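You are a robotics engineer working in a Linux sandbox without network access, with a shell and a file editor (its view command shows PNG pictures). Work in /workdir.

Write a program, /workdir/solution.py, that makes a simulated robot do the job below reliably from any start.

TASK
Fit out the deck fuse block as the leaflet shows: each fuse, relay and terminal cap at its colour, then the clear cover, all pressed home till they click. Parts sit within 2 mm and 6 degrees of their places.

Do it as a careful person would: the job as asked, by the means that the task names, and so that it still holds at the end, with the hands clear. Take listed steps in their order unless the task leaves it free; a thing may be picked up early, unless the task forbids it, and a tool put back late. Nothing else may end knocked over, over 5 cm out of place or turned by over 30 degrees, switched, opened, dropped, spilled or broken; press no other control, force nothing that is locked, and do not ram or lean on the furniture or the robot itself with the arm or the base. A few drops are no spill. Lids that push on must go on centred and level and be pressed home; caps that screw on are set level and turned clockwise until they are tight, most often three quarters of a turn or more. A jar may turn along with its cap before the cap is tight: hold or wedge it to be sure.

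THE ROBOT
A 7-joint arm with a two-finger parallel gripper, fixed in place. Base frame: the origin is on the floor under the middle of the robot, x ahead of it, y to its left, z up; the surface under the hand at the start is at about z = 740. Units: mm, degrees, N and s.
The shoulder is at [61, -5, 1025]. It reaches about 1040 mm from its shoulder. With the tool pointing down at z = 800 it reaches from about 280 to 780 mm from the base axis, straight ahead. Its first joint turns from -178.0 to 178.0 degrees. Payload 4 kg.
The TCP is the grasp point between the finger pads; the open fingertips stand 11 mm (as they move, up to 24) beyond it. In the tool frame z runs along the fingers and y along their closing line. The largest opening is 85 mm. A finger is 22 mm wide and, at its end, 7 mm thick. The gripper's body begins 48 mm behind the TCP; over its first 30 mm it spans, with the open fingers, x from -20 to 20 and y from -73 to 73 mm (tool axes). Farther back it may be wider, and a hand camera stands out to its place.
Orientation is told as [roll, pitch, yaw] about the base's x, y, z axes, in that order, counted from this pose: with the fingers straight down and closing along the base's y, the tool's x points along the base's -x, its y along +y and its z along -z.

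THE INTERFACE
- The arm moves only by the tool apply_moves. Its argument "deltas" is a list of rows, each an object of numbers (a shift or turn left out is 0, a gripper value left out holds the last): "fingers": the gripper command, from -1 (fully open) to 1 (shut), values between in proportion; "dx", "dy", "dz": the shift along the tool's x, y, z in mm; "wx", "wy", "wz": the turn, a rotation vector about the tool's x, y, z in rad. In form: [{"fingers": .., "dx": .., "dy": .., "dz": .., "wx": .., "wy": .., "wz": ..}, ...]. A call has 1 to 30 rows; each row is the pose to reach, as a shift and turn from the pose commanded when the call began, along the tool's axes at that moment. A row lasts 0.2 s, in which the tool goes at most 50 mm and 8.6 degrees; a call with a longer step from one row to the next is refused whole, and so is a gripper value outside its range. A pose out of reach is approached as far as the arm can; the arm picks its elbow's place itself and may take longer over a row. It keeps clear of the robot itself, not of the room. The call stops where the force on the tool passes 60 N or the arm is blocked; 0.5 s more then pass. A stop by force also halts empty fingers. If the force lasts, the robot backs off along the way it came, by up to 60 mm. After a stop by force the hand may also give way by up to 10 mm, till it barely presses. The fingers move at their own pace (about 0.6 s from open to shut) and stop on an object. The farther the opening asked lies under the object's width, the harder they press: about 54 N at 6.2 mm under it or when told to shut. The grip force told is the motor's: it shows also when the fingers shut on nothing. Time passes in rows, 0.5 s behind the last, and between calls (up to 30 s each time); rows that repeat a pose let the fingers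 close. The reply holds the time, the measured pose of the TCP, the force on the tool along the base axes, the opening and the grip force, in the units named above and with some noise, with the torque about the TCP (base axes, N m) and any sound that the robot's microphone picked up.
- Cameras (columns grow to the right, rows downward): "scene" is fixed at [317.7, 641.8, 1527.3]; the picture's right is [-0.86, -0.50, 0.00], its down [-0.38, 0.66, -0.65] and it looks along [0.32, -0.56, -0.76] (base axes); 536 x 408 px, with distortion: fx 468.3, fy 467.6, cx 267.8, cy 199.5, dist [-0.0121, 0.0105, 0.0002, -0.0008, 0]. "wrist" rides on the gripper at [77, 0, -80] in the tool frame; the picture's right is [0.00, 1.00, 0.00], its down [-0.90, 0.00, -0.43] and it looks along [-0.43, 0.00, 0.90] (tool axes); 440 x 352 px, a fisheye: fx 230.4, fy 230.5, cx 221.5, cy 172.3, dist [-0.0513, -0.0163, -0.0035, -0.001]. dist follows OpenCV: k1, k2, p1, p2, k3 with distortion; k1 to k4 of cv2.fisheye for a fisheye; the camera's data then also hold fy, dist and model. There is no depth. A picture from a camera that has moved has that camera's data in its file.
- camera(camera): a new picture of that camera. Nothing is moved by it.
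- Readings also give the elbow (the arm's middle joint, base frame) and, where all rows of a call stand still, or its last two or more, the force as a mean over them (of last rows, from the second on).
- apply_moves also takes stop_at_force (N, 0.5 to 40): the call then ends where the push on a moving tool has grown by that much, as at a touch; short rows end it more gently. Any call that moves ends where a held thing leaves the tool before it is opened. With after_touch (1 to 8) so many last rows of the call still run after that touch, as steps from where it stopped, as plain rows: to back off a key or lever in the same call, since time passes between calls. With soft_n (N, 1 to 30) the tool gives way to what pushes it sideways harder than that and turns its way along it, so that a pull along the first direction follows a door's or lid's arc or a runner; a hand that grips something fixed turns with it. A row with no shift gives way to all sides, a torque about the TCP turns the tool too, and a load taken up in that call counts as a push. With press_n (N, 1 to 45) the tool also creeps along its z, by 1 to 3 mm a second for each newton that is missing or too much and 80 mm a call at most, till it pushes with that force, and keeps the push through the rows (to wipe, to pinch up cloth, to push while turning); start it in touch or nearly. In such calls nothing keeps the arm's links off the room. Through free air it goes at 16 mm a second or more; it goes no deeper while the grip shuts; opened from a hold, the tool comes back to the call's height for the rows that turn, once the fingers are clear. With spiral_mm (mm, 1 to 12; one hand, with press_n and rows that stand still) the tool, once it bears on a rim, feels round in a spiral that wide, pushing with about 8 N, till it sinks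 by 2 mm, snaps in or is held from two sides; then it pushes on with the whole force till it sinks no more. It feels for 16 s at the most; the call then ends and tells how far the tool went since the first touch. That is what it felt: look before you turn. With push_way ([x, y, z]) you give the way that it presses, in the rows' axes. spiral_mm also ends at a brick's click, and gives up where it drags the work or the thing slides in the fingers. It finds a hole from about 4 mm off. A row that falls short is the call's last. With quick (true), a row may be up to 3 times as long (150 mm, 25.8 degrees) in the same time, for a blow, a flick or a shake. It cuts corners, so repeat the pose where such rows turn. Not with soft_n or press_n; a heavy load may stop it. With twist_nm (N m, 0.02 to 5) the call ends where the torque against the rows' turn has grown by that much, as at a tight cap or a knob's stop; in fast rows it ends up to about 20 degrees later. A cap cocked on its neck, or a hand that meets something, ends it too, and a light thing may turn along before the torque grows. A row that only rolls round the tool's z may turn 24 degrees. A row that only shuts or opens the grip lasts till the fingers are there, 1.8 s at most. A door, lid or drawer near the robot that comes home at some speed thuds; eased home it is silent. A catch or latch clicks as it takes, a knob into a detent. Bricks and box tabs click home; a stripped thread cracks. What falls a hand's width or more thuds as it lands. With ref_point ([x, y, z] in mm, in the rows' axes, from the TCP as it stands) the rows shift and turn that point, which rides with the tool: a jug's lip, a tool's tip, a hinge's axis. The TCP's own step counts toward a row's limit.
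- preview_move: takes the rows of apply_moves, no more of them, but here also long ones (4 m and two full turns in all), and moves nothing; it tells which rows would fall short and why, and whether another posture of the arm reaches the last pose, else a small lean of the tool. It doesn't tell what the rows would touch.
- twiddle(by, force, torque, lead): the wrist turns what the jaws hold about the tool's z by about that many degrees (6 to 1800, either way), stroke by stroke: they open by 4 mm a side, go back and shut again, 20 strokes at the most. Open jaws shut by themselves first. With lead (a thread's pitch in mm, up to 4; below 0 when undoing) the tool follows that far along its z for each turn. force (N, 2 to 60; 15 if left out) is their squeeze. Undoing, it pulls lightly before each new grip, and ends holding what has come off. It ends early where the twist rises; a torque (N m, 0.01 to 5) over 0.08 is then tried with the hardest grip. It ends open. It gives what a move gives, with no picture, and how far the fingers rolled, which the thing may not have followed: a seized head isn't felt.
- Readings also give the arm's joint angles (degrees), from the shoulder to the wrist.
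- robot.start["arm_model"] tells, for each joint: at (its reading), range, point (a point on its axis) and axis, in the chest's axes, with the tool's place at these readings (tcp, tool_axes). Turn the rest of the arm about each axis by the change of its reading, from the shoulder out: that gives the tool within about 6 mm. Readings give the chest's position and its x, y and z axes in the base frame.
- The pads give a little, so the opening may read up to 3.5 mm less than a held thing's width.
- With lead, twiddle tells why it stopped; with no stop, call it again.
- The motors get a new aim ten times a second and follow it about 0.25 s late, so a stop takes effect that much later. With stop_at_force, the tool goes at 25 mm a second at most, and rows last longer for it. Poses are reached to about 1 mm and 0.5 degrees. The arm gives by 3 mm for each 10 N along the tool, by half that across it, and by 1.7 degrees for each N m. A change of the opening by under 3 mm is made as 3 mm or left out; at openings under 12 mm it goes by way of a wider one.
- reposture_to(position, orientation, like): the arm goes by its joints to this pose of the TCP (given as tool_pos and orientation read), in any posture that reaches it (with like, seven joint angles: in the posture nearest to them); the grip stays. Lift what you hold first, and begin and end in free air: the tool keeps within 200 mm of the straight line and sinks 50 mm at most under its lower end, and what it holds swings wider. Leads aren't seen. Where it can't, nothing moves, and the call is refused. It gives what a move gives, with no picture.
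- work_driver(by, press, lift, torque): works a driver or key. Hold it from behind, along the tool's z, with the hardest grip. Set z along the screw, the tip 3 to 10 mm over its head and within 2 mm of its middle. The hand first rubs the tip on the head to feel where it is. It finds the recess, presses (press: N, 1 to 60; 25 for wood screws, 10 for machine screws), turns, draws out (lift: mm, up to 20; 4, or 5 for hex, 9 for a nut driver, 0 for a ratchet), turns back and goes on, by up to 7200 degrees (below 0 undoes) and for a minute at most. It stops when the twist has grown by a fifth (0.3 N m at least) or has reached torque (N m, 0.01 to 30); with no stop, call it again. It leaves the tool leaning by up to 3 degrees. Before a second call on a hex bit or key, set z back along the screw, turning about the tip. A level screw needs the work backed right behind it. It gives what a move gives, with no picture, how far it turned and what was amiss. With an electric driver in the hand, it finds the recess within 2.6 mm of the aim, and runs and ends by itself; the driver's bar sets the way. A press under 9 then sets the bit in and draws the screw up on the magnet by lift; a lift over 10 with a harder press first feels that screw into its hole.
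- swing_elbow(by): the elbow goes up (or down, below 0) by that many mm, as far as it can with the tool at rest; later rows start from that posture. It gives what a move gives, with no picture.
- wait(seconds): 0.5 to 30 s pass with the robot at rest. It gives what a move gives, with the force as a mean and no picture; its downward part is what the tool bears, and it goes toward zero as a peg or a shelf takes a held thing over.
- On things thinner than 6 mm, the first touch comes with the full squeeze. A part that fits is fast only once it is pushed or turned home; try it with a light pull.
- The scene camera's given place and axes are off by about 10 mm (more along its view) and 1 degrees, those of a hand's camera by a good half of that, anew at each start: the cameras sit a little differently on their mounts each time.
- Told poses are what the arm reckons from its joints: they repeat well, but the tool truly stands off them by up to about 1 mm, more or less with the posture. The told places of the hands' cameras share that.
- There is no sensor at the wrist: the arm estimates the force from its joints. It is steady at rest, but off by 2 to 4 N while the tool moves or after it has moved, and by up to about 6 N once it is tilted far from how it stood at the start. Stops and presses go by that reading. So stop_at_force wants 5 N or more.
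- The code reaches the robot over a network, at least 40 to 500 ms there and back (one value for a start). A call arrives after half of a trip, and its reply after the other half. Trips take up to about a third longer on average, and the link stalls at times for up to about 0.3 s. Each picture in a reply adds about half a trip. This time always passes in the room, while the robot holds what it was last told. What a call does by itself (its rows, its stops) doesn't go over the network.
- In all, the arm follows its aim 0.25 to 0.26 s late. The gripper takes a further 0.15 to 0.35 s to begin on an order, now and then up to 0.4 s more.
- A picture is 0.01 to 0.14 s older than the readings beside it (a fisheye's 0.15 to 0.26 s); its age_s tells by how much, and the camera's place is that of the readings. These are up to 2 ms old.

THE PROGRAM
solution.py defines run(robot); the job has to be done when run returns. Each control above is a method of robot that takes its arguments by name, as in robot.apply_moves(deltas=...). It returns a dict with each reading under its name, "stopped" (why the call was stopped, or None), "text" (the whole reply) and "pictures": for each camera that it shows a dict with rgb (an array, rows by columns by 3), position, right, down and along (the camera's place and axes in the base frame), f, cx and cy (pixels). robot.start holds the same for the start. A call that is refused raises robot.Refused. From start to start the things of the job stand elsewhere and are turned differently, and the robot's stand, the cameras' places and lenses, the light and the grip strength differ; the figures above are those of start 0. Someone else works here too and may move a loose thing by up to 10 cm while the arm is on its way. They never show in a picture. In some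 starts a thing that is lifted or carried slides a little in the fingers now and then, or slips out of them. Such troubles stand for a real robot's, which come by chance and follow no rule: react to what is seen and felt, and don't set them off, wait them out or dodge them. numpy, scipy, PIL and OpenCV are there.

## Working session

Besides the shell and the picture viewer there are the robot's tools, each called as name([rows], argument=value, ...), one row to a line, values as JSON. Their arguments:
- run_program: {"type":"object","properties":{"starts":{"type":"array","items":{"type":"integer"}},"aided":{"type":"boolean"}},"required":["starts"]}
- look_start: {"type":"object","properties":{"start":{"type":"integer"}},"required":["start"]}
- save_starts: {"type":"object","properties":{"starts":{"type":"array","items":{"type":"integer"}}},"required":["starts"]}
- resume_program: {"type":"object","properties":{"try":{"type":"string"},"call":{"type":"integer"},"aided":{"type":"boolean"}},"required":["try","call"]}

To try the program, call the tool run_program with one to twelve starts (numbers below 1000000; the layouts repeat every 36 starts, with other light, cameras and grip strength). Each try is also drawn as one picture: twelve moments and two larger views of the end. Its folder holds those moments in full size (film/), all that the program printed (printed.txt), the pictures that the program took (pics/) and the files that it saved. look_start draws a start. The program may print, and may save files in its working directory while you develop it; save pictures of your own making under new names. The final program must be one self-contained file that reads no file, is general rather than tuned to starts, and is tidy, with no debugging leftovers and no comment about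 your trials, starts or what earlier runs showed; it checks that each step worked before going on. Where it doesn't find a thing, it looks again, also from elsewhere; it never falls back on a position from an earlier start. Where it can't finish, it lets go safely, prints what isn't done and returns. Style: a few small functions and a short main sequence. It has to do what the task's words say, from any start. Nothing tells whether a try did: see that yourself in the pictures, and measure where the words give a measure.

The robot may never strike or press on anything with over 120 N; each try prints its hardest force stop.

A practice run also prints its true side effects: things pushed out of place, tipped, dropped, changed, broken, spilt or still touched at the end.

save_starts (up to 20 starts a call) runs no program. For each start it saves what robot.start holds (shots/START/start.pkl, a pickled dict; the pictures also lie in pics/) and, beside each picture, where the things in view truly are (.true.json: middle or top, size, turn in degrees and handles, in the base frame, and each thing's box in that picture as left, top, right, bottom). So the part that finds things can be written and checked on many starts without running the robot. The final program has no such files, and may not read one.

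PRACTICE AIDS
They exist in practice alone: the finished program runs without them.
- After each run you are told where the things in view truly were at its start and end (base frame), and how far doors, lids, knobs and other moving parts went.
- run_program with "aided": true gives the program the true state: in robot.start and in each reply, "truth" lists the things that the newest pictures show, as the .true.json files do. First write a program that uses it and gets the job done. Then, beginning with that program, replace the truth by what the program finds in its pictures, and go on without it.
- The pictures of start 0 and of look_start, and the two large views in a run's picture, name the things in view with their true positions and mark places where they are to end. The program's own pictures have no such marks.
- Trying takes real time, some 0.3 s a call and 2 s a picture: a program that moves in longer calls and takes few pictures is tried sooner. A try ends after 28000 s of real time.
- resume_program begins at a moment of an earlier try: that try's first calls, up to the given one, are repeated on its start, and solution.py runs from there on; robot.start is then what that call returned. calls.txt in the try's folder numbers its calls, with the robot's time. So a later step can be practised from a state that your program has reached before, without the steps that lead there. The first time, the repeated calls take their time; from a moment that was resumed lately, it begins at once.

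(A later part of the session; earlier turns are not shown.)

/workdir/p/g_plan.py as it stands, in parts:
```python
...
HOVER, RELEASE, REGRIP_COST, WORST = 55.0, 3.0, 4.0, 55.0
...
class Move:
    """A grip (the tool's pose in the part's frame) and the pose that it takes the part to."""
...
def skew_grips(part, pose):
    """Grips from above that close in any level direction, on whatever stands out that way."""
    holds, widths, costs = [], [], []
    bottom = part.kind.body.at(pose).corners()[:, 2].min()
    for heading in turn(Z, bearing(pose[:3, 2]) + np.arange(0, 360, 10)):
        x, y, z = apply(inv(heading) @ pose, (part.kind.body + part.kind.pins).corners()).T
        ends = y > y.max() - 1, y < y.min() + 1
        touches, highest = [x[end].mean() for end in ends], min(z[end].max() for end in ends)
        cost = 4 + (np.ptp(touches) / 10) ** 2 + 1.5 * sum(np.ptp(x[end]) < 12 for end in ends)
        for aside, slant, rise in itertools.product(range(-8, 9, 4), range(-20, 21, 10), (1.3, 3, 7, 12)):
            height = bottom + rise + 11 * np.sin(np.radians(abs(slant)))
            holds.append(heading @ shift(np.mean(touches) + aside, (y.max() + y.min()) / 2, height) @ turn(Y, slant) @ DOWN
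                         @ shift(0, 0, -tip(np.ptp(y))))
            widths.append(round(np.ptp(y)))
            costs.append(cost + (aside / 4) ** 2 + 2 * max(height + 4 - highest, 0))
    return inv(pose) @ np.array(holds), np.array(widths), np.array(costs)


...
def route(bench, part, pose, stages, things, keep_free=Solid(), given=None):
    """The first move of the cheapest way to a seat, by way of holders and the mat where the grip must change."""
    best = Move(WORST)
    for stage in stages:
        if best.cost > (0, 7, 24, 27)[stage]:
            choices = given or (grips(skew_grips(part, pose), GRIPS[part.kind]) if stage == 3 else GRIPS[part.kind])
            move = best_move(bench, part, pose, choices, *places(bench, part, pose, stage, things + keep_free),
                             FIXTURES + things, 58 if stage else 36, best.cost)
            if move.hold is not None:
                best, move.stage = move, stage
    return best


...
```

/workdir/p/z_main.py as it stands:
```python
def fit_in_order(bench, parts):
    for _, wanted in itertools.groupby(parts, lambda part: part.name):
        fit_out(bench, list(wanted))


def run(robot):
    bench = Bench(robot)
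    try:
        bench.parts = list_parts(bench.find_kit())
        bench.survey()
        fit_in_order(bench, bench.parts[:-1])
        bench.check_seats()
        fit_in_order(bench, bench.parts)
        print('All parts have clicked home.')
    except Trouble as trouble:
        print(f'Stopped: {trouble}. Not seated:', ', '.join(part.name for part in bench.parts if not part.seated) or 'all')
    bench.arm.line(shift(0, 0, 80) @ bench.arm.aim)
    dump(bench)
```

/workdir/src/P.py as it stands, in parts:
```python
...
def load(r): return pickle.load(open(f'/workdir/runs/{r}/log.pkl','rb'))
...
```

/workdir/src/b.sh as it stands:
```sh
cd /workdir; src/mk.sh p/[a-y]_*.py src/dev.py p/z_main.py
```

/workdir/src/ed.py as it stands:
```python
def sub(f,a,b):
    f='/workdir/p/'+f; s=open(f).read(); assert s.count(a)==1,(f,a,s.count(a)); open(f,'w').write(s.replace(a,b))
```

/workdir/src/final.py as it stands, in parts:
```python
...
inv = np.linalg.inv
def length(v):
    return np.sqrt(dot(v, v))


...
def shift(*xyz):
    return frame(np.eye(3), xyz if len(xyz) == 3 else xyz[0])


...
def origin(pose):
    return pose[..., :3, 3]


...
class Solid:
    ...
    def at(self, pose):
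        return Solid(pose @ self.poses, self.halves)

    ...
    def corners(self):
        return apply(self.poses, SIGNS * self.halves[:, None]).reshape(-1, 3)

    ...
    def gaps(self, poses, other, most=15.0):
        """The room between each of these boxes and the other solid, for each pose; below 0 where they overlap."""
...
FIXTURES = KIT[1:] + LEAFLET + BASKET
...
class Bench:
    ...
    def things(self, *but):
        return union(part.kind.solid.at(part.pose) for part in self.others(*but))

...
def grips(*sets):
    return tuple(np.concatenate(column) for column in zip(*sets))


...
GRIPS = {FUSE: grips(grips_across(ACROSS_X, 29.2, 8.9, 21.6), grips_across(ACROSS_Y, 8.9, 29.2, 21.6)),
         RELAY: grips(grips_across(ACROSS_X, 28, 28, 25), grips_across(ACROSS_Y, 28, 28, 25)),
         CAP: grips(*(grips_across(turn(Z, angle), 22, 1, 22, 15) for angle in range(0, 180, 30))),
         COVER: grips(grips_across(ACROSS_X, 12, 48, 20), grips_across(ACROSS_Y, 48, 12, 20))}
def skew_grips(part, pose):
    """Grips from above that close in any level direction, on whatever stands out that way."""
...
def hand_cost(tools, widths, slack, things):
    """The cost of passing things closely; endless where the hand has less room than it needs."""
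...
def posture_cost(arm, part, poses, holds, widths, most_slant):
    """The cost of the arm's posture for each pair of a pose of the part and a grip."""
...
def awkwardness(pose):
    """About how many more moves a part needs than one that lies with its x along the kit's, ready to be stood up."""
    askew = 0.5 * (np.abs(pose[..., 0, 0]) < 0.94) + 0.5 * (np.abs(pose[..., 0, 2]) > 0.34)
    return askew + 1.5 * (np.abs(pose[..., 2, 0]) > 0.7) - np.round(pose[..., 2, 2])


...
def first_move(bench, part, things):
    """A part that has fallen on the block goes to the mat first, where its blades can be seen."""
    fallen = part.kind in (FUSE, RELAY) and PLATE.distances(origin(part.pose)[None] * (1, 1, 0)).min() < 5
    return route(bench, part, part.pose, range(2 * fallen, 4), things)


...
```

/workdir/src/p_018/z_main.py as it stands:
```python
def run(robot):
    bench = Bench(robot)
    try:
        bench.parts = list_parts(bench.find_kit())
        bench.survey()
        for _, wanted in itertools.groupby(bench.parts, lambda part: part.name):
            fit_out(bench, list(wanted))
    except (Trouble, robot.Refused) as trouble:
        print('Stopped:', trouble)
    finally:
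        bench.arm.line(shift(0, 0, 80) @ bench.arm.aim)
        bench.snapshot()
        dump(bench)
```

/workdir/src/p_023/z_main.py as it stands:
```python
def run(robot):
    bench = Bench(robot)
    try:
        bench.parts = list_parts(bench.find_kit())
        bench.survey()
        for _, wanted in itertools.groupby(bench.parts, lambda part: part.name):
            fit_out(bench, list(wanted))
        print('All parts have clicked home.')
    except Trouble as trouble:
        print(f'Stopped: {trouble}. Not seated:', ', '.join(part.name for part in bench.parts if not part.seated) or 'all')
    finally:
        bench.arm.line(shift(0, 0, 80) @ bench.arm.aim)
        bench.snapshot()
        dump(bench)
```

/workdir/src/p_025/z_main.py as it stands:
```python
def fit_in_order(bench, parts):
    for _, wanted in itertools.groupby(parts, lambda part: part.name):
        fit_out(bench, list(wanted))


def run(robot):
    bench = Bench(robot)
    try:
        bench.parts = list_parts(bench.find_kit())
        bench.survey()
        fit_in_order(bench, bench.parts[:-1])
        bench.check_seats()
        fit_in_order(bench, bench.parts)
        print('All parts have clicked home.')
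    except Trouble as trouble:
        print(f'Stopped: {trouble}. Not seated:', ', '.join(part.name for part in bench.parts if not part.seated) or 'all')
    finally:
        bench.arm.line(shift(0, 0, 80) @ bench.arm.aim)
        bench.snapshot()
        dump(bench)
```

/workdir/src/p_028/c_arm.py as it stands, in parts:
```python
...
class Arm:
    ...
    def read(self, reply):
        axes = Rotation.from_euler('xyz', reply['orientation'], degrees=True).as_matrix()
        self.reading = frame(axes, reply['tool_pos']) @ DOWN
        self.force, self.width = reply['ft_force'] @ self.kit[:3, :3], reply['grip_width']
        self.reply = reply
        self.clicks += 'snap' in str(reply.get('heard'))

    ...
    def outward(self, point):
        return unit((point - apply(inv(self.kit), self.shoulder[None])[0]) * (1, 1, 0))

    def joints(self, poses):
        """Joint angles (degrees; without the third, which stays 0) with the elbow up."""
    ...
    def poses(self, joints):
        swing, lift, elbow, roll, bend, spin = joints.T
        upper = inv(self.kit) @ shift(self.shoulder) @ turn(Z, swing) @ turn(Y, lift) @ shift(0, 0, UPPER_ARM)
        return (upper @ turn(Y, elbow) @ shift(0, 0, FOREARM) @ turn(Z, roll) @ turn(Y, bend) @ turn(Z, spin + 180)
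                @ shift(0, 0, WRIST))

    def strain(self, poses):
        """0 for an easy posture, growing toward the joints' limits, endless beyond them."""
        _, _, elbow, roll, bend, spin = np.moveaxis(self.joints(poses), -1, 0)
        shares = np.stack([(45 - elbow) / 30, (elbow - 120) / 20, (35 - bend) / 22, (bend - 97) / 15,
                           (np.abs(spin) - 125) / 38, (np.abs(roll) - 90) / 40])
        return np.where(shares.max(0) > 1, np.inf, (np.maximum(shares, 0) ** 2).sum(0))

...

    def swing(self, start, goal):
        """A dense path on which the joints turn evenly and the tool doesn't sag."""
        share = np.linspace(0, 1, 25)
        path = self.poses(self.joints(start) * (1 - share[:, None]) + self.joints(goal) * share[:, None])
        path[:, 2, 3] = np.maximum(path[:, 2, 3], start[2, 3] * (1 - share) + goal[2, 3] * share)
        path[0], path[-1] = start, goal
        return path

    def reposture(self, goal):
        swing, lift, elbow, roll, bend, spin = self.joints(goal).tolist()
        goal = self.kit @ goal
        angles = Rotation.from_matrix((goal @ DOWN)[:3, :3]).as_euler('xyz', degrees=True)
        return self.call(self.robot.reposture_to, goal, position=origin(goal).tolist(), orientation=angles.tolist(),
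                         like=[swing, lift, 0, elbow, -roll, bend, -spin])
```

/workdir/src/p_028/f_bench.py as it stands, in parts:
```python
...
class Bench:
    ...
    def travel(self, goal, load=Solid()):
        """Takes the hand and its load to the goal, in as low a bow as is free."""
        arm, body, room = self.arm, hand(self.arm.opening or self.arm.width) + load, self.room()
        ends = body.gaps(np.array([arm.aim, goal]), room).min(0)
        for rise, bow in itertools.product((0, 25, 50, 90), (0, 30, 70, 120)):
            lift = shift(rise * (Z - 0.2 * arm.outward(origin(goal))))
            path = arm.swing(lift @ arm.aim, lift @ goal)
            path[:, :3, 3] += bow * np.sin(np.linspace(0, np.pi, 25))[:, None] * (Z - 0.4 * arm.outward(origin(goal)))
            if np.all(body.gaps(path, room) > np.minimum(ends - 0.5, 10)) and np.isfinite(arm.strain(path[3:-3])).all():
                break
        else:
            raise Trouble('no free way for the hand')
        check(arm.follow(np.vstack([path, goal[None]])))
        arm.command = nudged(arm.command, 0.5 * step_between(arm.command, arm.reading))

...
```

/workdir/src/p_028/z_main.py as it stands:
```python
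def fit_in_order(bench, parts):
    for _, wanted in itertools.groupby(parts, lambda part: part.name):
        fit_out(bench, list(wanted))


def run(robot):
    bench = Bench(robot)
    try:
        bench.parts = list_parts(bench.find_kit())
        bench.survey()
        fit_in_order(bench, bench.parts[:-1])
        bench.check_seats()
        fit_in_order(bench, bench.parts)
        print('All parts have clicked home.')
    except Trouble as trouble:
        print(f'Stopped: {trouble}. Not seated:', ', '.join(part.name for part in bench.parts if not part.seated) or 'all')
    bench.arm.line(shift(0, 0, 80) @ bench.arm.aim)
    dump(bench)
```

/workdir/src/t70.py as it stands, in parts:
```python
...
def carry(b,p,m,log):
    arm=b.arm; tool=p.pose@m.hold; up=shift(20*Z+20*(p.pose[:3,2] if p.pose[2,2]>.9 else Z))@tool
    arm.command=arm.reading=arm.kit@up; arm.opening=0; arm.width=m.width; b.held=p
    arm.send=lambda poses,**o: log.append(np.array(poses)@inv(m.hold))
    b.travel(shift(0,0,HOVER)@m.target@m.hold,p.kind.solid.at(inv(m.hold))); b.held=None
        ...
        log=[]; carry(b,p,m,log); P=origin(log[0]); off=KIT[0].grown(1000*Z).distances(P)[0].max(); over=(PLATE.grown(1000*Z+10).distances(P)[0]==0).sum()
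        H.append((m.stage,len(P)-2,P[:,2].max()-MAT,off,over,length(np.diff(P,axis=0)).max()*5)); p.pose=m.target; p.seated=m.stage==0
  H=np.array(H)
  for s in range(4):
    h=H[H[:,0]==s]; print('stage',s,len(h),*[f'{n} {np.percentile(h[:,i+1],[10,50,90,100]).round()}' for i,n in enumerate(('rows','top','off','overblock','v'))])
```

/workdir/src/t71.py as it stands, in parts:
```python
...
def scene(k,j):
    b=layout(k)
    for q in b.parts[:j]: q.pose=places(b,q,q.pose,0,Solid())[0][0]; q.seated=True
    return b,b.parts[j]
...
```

View /workdir/v/a.png

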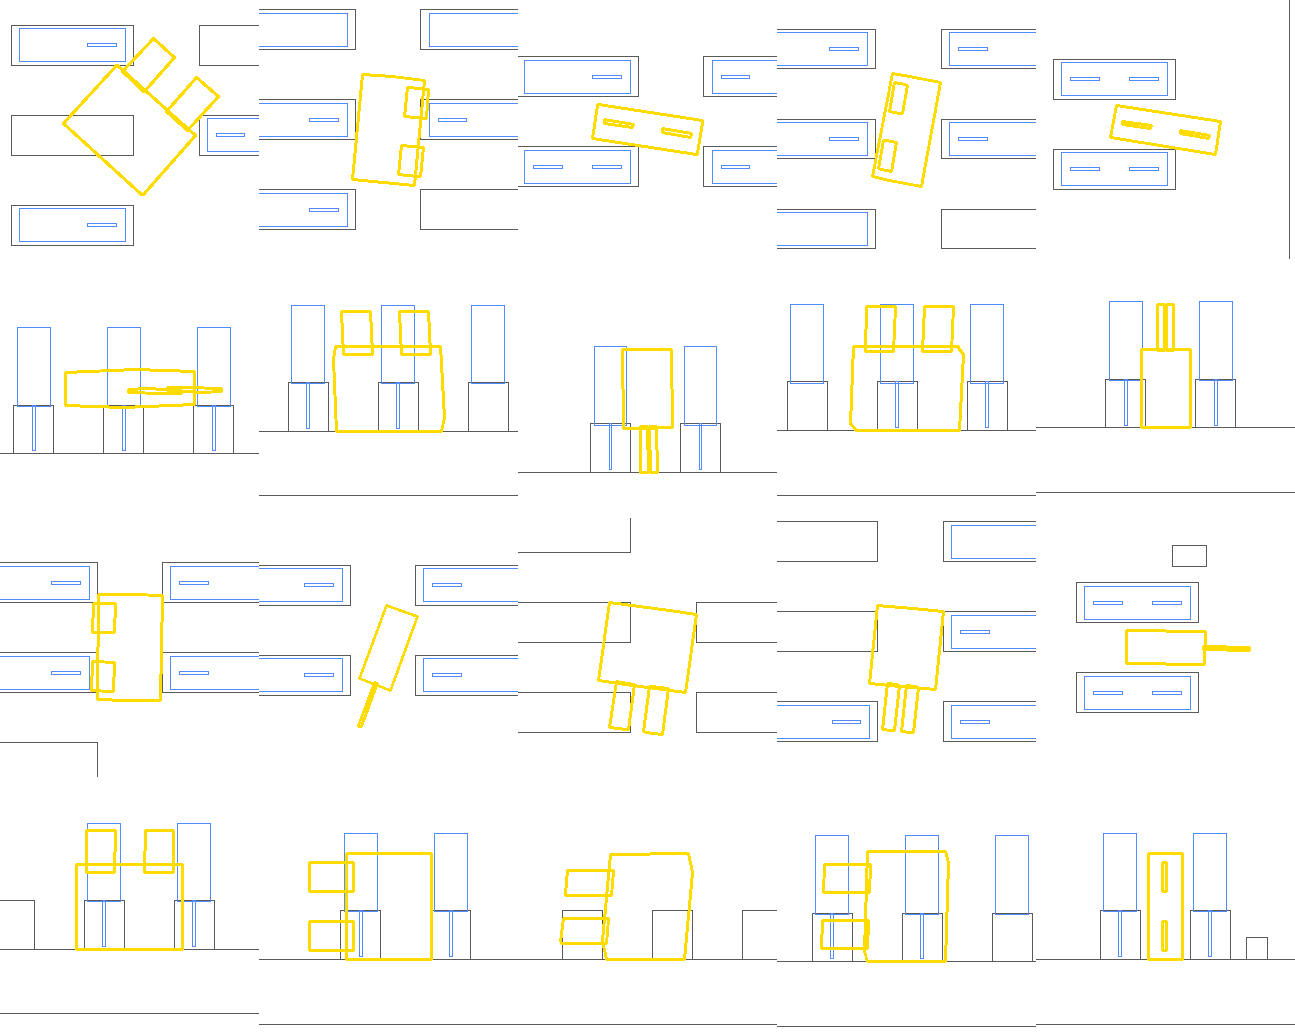

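```bash
cd /workdir/src; cat > /tmp/e.py <<'E'
from ed import sub
s=open('/workdir/p/c_arm.py').read()
a=s.index("    def swing("); b=s.index("    def reposture")
s=s[:a]+'''    def swing(self, start, goal, bow, straight):
        """A dense path on which the joints turn evenly, drawn by a share toward a line, and bowed upward.

        On that line the tool does most of its turning and rising before it moves off."""
        share = np.linspace(0, 1, 25)[:, None]
        path = self.poses(self.joints(start) * (1 - share) + self.joints(goal) * share)
        line = origin(start) + (origin(goal) - origin(start)) * share ** np.array([2, 2, 1])
        path[:, 2, 3] = np.maximum(path[:, 2, 3], line[:, 2])
        path[:, :3, 3] += straight * (line - origin(path))
        path[:, :3, 3] += bow * np.sin(np.pi * share) * (Z - 0.4 * (1 - straight) * self.outward(origin(goal)))
        path[0], path[-1] = start, goal
        return path

'''+s[b:]
open('/workdir/p/c_arm.py','w').write(s)
sub('f_bench.py','''        """Takes the hand and its load to the goal, in as low a bow as is free."""''','''        """Takes the hand to the goal in as low a bow as is free, and a load also as straight as can be."""''')
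sub('f_bench.py','''        for rise, bow in itertools.product((0, 25, 50, 90), (0, 30, 70, 120)):
            lift = shift(rise * (Z - 0.2 * arm.outward(origin(goal))))
            path = arm.swing(lift @ arm.aim, lift @ goal)
            path[:, :3, 3] += bow * np.sin(np.linspace(0, np.pi, 25))[:, None] * (Z - 0.4 * arm.outward(origin(goal)))
            if np.all(body.gaps(path, room) > np.minimum(ends - 0.5, 10)) and np.isfinite(arm.strain(path[3:-3])).all():
                break
''','''        ways = itertools.product((0, 25, 50, 90), (0, 30, 70, 120), (1, 0.5, 0) if self.held else (0,))
        for rise, bow, straight in sorted(ways, key=lambda way: way @ np.array([1.5, 1, -40])):
            lift = shift(rise * (Z - 0.2 * arm.outward(origin(goal))))
            path = arm.swing(lift @ arm.aim, lift @ goal, bow, straight)
            if np.isfinite(arm.strain(path[3:-3])).all() and np.all(body.gaps(path, room) > np.minimum(ends - 0.5, 10)):
                break
''')
sub('g_plan.py','''    bottom = part.kind.body.at(pose).corners()[:, 2].min()
''','''    bottom, top = np.sort(part.kind.body.at(pose).corners()[:, 2])[[0, -1]]
    rises = [1.3, 3, 7, 12, *np.arange(15, top - bottom - 5, 3)]
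''')
sub('g_plan.py','''range(-20, 21, 10), (1.3, 3, 7, 12)):''','''range(-20, 21, 10), rises):''')
s=open('t70.py').read()
s=s.replace("arm.send=lambda poses,**o: log.append(np.array(poses)@inv(m.hold))","arm.send=lambda poses,**o: log.extend([np.array(poses)@inv(m.hold),arm.joints(np.array([up]+list(poses)))])")
s=s.replace("length(np.diff(P,axis=0)).max()*5))","length(np.diff(P,axis=0)).max()*5,np.abs(np.diff(log[1],axis=0)).max(),-log[1][:,4].min()))").replace("'overblock','v')","'overblock','v','dj','-bend')")
open('t70.py','w').write(s)
E
PYTHONPATH=. python /tmp/e.py; export OMP_NUM_THREADS=1; cp t70.py /tmp/old/; (python t70.py > o1.txt 2>&1 & (cd /tmp/old; python t70.py > /workdir/src/o2.txt 2>&1); wait); cat o1.txt; tail -4 o2.txt
```

```text
2 [-145.    110.    -10.05]
[[104, 177, 56], [87, 160, 62], [67, 145, 67], [45, 133, 73], [23, 125, 77], [-1, 119, 81], [-24, 115, 84], [-46, 114, 86], [-66, 114, 87], [-85, 115, 87], [-101, 117, 85], [-116, 118, 83], [-128, 117, 79], [-138, 115, 76], [-147, 111, 72], [-145, 110, 45], [-145, 110, 45], [-145, 110, 45]]
stage 0 192 rows [ 4.  8. 23. 31.] top [ 98. 103. 118. 144.] off [0. 0. 0. 0.] overblock [ 4.  6. 10. 17.] v [ 97. 202. 218. 226.] dj [ 4.  7. 10. 15.] -bend [-66. -54. -45. -26.]
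stage 1 65 rows [13. 20. 23. 25.] top [79. 79. 94. 98.] off [0. 0. 0. 0.] overblock [0. 0. 0. 3.] v [ 43. 132. 187. 216.] dj [ 7.  8. 13. 18.] -bend [-76. -60. -50. -16.]
stage 2 36 rows [ 8. 12. 23. 26.] top [60. 60. 88. 92.] off [ 0.  0.  0. 12.] overblock [0. 0. 1. 4.] v [119. 207. 221. 225.] dj [ 7.  9. 13. 14.] -bend [-46. -41. -36. -31.]
stage 3 16 rows [ 6. 10. 16. 23.] top [60. 60. 75. 94.] off [0. 0. 0. 0.] overblock [0. 0. 0. 3.] v [134. 210. 221. 225.] dj [ 6.  8. 14. 18.] -bend [-50. -45. -37. -28.]
stage 0 192 rows [ 4.  8. 23. 31.] top [ 98. 103. 119. 186.] off [0. 0. 0. 0.] overblock [ 4.  7. 14. 22.] v [ 55. 200. 219. 225.] dj [ 4.  5.  9. 14.] -bend [-66. -54. -45. -26.]
stage 1 65 rows [14. 15. 23. 25.] top [ 79.  79.  96. 127.] off [ 0.  0. 37. 88.] overblock [0. 0. 3. 7.] v [ 38. 130. 179. 216.] dj [ 7.  8. 10. 13.] -bend [-73. -60. -50. -16.]
stage 2 36 rows [ 8. 12. 21. 23.] top [60. 82. 94. 95.] off [0. 0. 0. 0.] overblock [0. 0. 3. 6.] v [ 64. 129. 214. 221.] dj [ 6.  8. 12. 13.] -bend [-49. -42. -36. -31.]
stage 3 16 rows [ 6.  9. 16. 22.] top [ 60.  69. 107. 130.] off [0. 0. 0. 0.] overblock [0. 0. 2. 6.] v [ 97. 196. 217. 224.] dj [ 5.  7. 12. 15.] -bend [-50. -45. -37. -28.]
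```

```bash
cd /workdir/src; cat > t74.py <<'E'
from t71 import *
P95=np.array([[-0.52,-0.81,-0.27,1.45],[-0.12,-0.25,0.96,86.],[-0.84,0.54,0.03,15.67],[0,0,0,1]]); P95[:3,:3]=Rotation.from_matrix(P95[:3,:3]).as_matrix()
cases=[('95',23,3,P95)]
for f,N in ((0,[12,23,34,60,84,86]),(1,[28,37,38,86])):
    Dr=pickle.load(open(f'/tmp/drops_{f}.pkl','rb')); cases+=[(f'{f}:{n}',Dr[n][0],Dr[n][1],Dr[n][3]) for n in N]
if __name__=='__main__':
  for tag,k,j,pose in cases:
    b,p=scene(k,j); p.pose=pose; t=time.time(); m=first_move(b,p,b.things(p))
    H,W,C=grips(skew_grips(p,pose),GRIPS[p.kind]); c1=posture_cost(b.arm,p,pose[None],H,W,58)[0]; ok=np.isfinite(c1)&(C<40)
    c2=hand_cost(pose@H[ok],W[ok],2.2,FIXTURES+b.things(p))
    print(tag,m.stage,round(m.cost),m.width,round(time.time()-t,1),'free grips',np.isfinite(c2).sum(),np.sort(C[ok]+c1[ok]+c2)[:3].round(),W[ok][np.argsort(C[ok]+c1[ok]+c2)[:3]],'awk',awkwardness(pose))
E
OMP_NUM_THREADS=1 python t74.py
```

```text
95 3 41 35.0 1.6 free grips 79 [5. 5. 5.] [35. 35. 35.] awk 2.0
0:12 0 55 0 1.7 free grips 0 [inf inf inf] [29. 29. 29.] awk 1.0
0:23 0 55 0 2.1 free grips 0 [inf inf inf] [29. 29. 29.] awk 2.0
0:34 0 55 0 3.1 free grips 0 [inf inf inf] [29. 29. 29.] awk -1.0
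0:60 0 55 0 3.1 free grips 0 [inf inf inf] [29. 29. 29.] awk 1.5
0:84 0 55 0 3.4 free grips 0 [inf inf inf] [29. 29. 29.] awk 1.0
0:86 0 55 0 2.7 free grips 0 [inf inf inf] [29. 29. 29.] awk 2.0
1:28 0 55 0 3.7 free grips 0 [inf inf inf] [9. 9. 9.] awk 2.5
1:37 3 41 34.0 1.7 free grips 218 [5. 5. 6.] [34. 34. 34.] awk 2.0
1:38 0 55 0 2.8 free grips 14 [26. 28. 31.] [36. 36. 36.] awk 2.0
1:86 0 55 0 2.9 free grips 0 [inf inf inf] [9. 9. 9.] awk 2.5
```

```bash
cd /workdir/src; cat > /tmp/e.py <<'E'
from ed import sub
sub('g_plan.py','''    best = Move(WORST)
    for stage''','''    best = Move(WORST + 8 * max(awkwardness(pose), 0))
    for stage''')
E
PYTHONPATH=. python /tmp/e.py; export OMP_NUM_THREADS=1;  L="0 1 2 3 4 5 7 8 9 10 11 12 13 14 15 16 17 18 20 23 29 31 33 34 35"; (timeout 560 python t24.py $L > o1.txt 2>&1 & (python t74.py | cut -c1-40; timeout 400 python t57.py 2 fuse 29 3 20; timeout 200 python t57.py 2 cap,relay 29 1) > o2.txt 2>&1; wait); cut -d' ' -f1,2,4- o1.txt > /tmp/a2;  diff /tmp/a /tmp/a2 | cut -c1-200; cut -d' ' -f3 o1.txt | tr '\n' ' '; cat o2.txt
```

```text
1c1
< 0 24 yelf3:26(w34,0) gref2:22(w29,8) blar3:28(w28,15)
---
> 0 24 yelf3:26(w34,0) gref2:22(w29,8) blar3:25(w27,20)
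4c4
< 3 24 bluf3:26(w34,0) yelf2:22(w29,0) gref2:27(w29,8) blar3:26(w36,20)
---
> 3 24 bluf3:26(w34,0) yelf2:22(w29,0) gref2:27(w29,8) blar3:25(w36,10)
7d6
< 6 30 bluf2:24(w29,0) yelf1:18(w29,45) yelf2:25(w29,17) oraf3:29(w43,0) gref2:22(w29,18) gref3:26(w34,0) redf3:34(w34,10) !!red fuse@[-145.   40.  -11.] blar2:23(w28,0)
12c11
< 11 27 yelf3:34(w29,49) *oraf1:7(w9,1) redf2:24(w29,13) blar3:27(w36,20)
---
> 11 27 yelf3:34(w29,49) *oraf1:7(w9,1) redf2:24(w29,13) blar3:25(w36,0)
11 9 7 9 14 6 8 16 11 12 21 10 22 17 21 16 19 12 11 16 11 13 18 19 9 95 3 41 35.0 1.9 free grips 79 [5. 5. 5.
0:12 0 63 0 2.0 free grips 0 [inf inf in
0:23 0 71 0 2.7 free grips 0 [inf inf in
0:34 0 55 0 3.2 free grips 0 [inf inf in
0:60 0 67 0 3.8 free grips 0 [inf inf in
0:84 0 63 0 3.8 free grips 0 [inf inf in
0:86 0 71 0 3.7 free grips 0 [inf inf in
1:28 0 75 0 4.3 free grips 0 [inf inf in
1:37 3 41 34.0 1.8 free grips 218 [5. 5.
1:38 3 62 36.0 3.7 free grips 14 [26. 28
1:86 0 75 0 3.1 free grips 0 [inf inf in
29 fuse 41 0:2210 0:2210 1:210 1:310 2:10 2:10 3:222210 3:322210 4:222210 4:222210 5:2210 5:210 6:222210 6:222210
3 fuse 27 0:2210 0:2210 1:210 1:210 2:210 2:310 3:210 3:210 4:210 4:10 5:2210 5:2210 6:210 6:210
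20 fuse 32 0:2210 0:2210 1:210 1:210 2:210 2:10 3:210 3:210 4:210 4:10 5:2210 5:2210 6:210 6:10
29 cap 5 0:0 0:0 1:2220 1:220 2:20 2:220 3:220 3:20 4:20 4:220 5:20 5:320
29 relay 13 0:210 0:210 1:210 1:10 2:10 2:210 3:222210 3:222210 4:22210 4:222210
1 cap 6 0:0 0:0 1:220 1:2220 2:220 2:220 3:220 3:20 4:220 4:220 5:220 5:220
1 relay 8 0:2210 0:210 1:10 1:210 2:10 2:10 3:10 3:210 4:210 4:310
```

```bash
cd /workdir/src; cat > /tmp/e.py <<'E'
from ed import sub
sub('g_plan.py','''(aside / 4) ** 2 + 2 * max(height + 4 - highest, 0))''','''(aside / 4) ** 2 + 2 * max(height + 4 - highest, 0) + 6 * (rise > 12))''')
E
PYTHONPATH=. python /tmp/e.py; export OMP_NUM_THREADS=1; (python t24.py 0 3 11 > o1.txt & python t74.py | cut -c1-30 | grep -v "^...... *0 " > o2.txt; wait); cat o1.txt; head -1 o2.txt; grep -E "1:3[78]" o2.txt; cd ..; bash src/b.sh
```

```text
0 24 11 yelf3:26(w34,0) gref2:22(w29,8) blar3:28(w28,15)
3 24 9 bluf3:26(w34,0) yelf2:22(w29,0) gref2:27(w29,8) blar3:26(w36,20)
11 27 20 yelf3:34(w29,49) *oraf1:7(w9,1) redf2:24(w29,13) blar3:27(w36,20)
95 3 47 35.0 2.2 free grips 53
1:37 3 47 34.0 2.0 free grips 
1:38 3 68 36.0 3.7 free grips 
```

```bash
cd /workdir; awk '$2>440 && $2<484' runs/029_start95/calls.txt | cut -c1-80
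```

```text
200 441.8 s apply_moves
201 443.2 s apply_moves
202 444.7 s apply_moves
203 447.1 s apply_moves
204 448.8 s apply_moves
205 452.2 s apply_moves
206 458.1 s apply_moves
207 461.0 s apply_moves
208 462.4 s apply_moves
209 464.5 s apply_moves
210 466.3 s apply_moves
211 466.7 s camera
212 470.8 s apply_moves
213 471.2 s camera
214 473.7 s apply_moves
215 474.1 s camera
216 478.0 s apply_moves
217 478.3 s camera
```

```bash
cd /workdir; python - <<'E'
import pickle
D=pickle.load(open('/workdir/runs/029_start95/run.pkl','rb')); s=list(map(float,D['shoulder']))
open('/workdir/src/shim.py','w').write(f'''_run=run
def run(robot):
    st=dict(robot.start); print(sorted(st)[:30])
    st.update({{k:v for k,v in robot.wait(seconds=0.5).items() if k!='pictures'}}); st['pictures']=robot.camera(camera='wrist')['pictures']
    if 'arm_model' not in st: st['arm_model']=dict(point=[{s},{s}]); st['chest position']=[0,0,0]
    robot.start=st; _run(robot)
''')
E
src/mk.sh p/[a-y]_*.py src/dev.py p/z_main.py src/shim.py; tail -7 solution.py | cut -c1-150
```

```text
_run=run
def run(robot):
    st=dict(robot.start); print(sorted(st)[:30])
    st.update({k:v for k,v in robot.wait(seconds=0.5).items() if k!='pictures'}); st['pictures']=robot.camera(camera='wrist')['pictures']
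    if 'arm_model' not in st: st['arm_model']=dict(point=[[60.0, 0.2, 1024.9],[60.0, 0.2, 1024.9]]); st['chest position']=[0,0,0]
    robot.start=st; _run(robot)
```

resume_program(try="029_start95", call=211)

```text
start 95: the program ran to its end; ended at 1641 s after 550 calls; force stops 0; side effects: none; picture: runs/030_start95/film.png
truly, at the start (base frame, mm): blue maxi fuse middle [606.0, 100.0, 753.0], turned 96.0 degrees; blue maxi fuse middle [690.0, 155.0, 762.0], turned 90.0 degrees; yellow maxi fuse middle [622.0, 305.0, 753.0], turned 9.0 degrees; yellow maxi fuse middle [687.0, 350.0, 753.0], turned 30.0 degrees; orange maxi fuse middle [610.0, 208.0, 767.0], turned -90.0 degrees; orange maxi fuse middle [680.0, 208.0, 767.0], turned -90.0 degrees; green maxi fuse middle [646.0, 275.0, 753.0], turned -73.0 degrees; green maxi fuse middle [718.0, 277.0, 753.0], turned 63.0 degrees; red maxi fuse middle [610.0, 172.0, 767.0], turned -90.0 degrees; red maxi fuse middle [680.0, 174.0, 768.0], turned -90.0 degrees; black plug-in relay middle [809.0, 338.0, 763.0], turned -14.0 degrees; grey plug-in relay middle [808.0, 197.0, 763.0], turned 44.0 degrees; black plug-in relay middle [770.0, 141.0, 769.0], turned -90.0 degrees; red terminal cap middle [604.0, -214.0, 761.0], turned 3.0 degrees; black terminal cap middle [658.0, -325.0, 761.0], turned -112.0 degrees; clear fuse cover middle [777.0, -315.0, 780.0], turned -156.0 degrees
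truly, at the end (base frame, mm): blue maxi fuse middle [751.0, 45.0, 791.0], turned -90.0 degrees; blue maxi fuse middle [699.0, -30.0, 791.0], turned -90.0 degrees; yellow maxi fuse middle [699.0, -5.0, 791.0], turned -90.0 degrees; yellow maxi fuse middle [751.0, 20.0, 791.0], turned -90.0 degrees; orange maxi fuse middle [699.0, -55.0, 791.0], turned -90.0 degrees; orange maxi fuse middle [751.0, -5.0, 792.0], turned -90.0 degrees; green maxi fuse middle [699.0, 45.0, 791.0], turned -90.0 degrees; green maxi fuse middle [751.0, -30.0, 791.0], turned 90.0 degrees; red maxi fuse middle [699.0, 20.0, 791.0], turned -90.0 degrees; red maxi fuse middle [751.0, -55.0, 791.0], turned -90.0 degrees; black plug-in relay middle [771.0, -110.0, 794.0], turned -90.0 degrees; grey plug-in relay middle [725.0, -110.0, 794.0], turned -90.0 degrees; black plug-in relay middle [679.0, -110.0, 794.0], turned -90.0 degrees; red terminal cap middle [757.0, -161.0, 792.0], turned -101.0 degrees; black terminal cap middle [693.0, -161.0, 792.0], turned -14.0 degrees; clear fuse cover middle [725.0, -5.0, 804.0], turned 90.0 degrees
['arm_model', 'chest axes', 'chest position', 'elbow', 'ft_force', 'ft_torque', 'grasp_force', 'grip_width', 'joint angles', 'orientation', 'pictures', 'stopped', 'taken', 'text', 'time_s', 'tool_pos']
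All parts have clicked home.
```

```bash
cd /workdir; bash src/b.sh; tail -3 solution.py
```

```text
        print(f'Stopped: {trouble}. Not seated:', ', '.join(part.name for part in bench.parts if not part.seated) or 'all')
    bench.arm.line(shift(0, 0, 80) @ bench.arm.aim)
    dump(bench)
```

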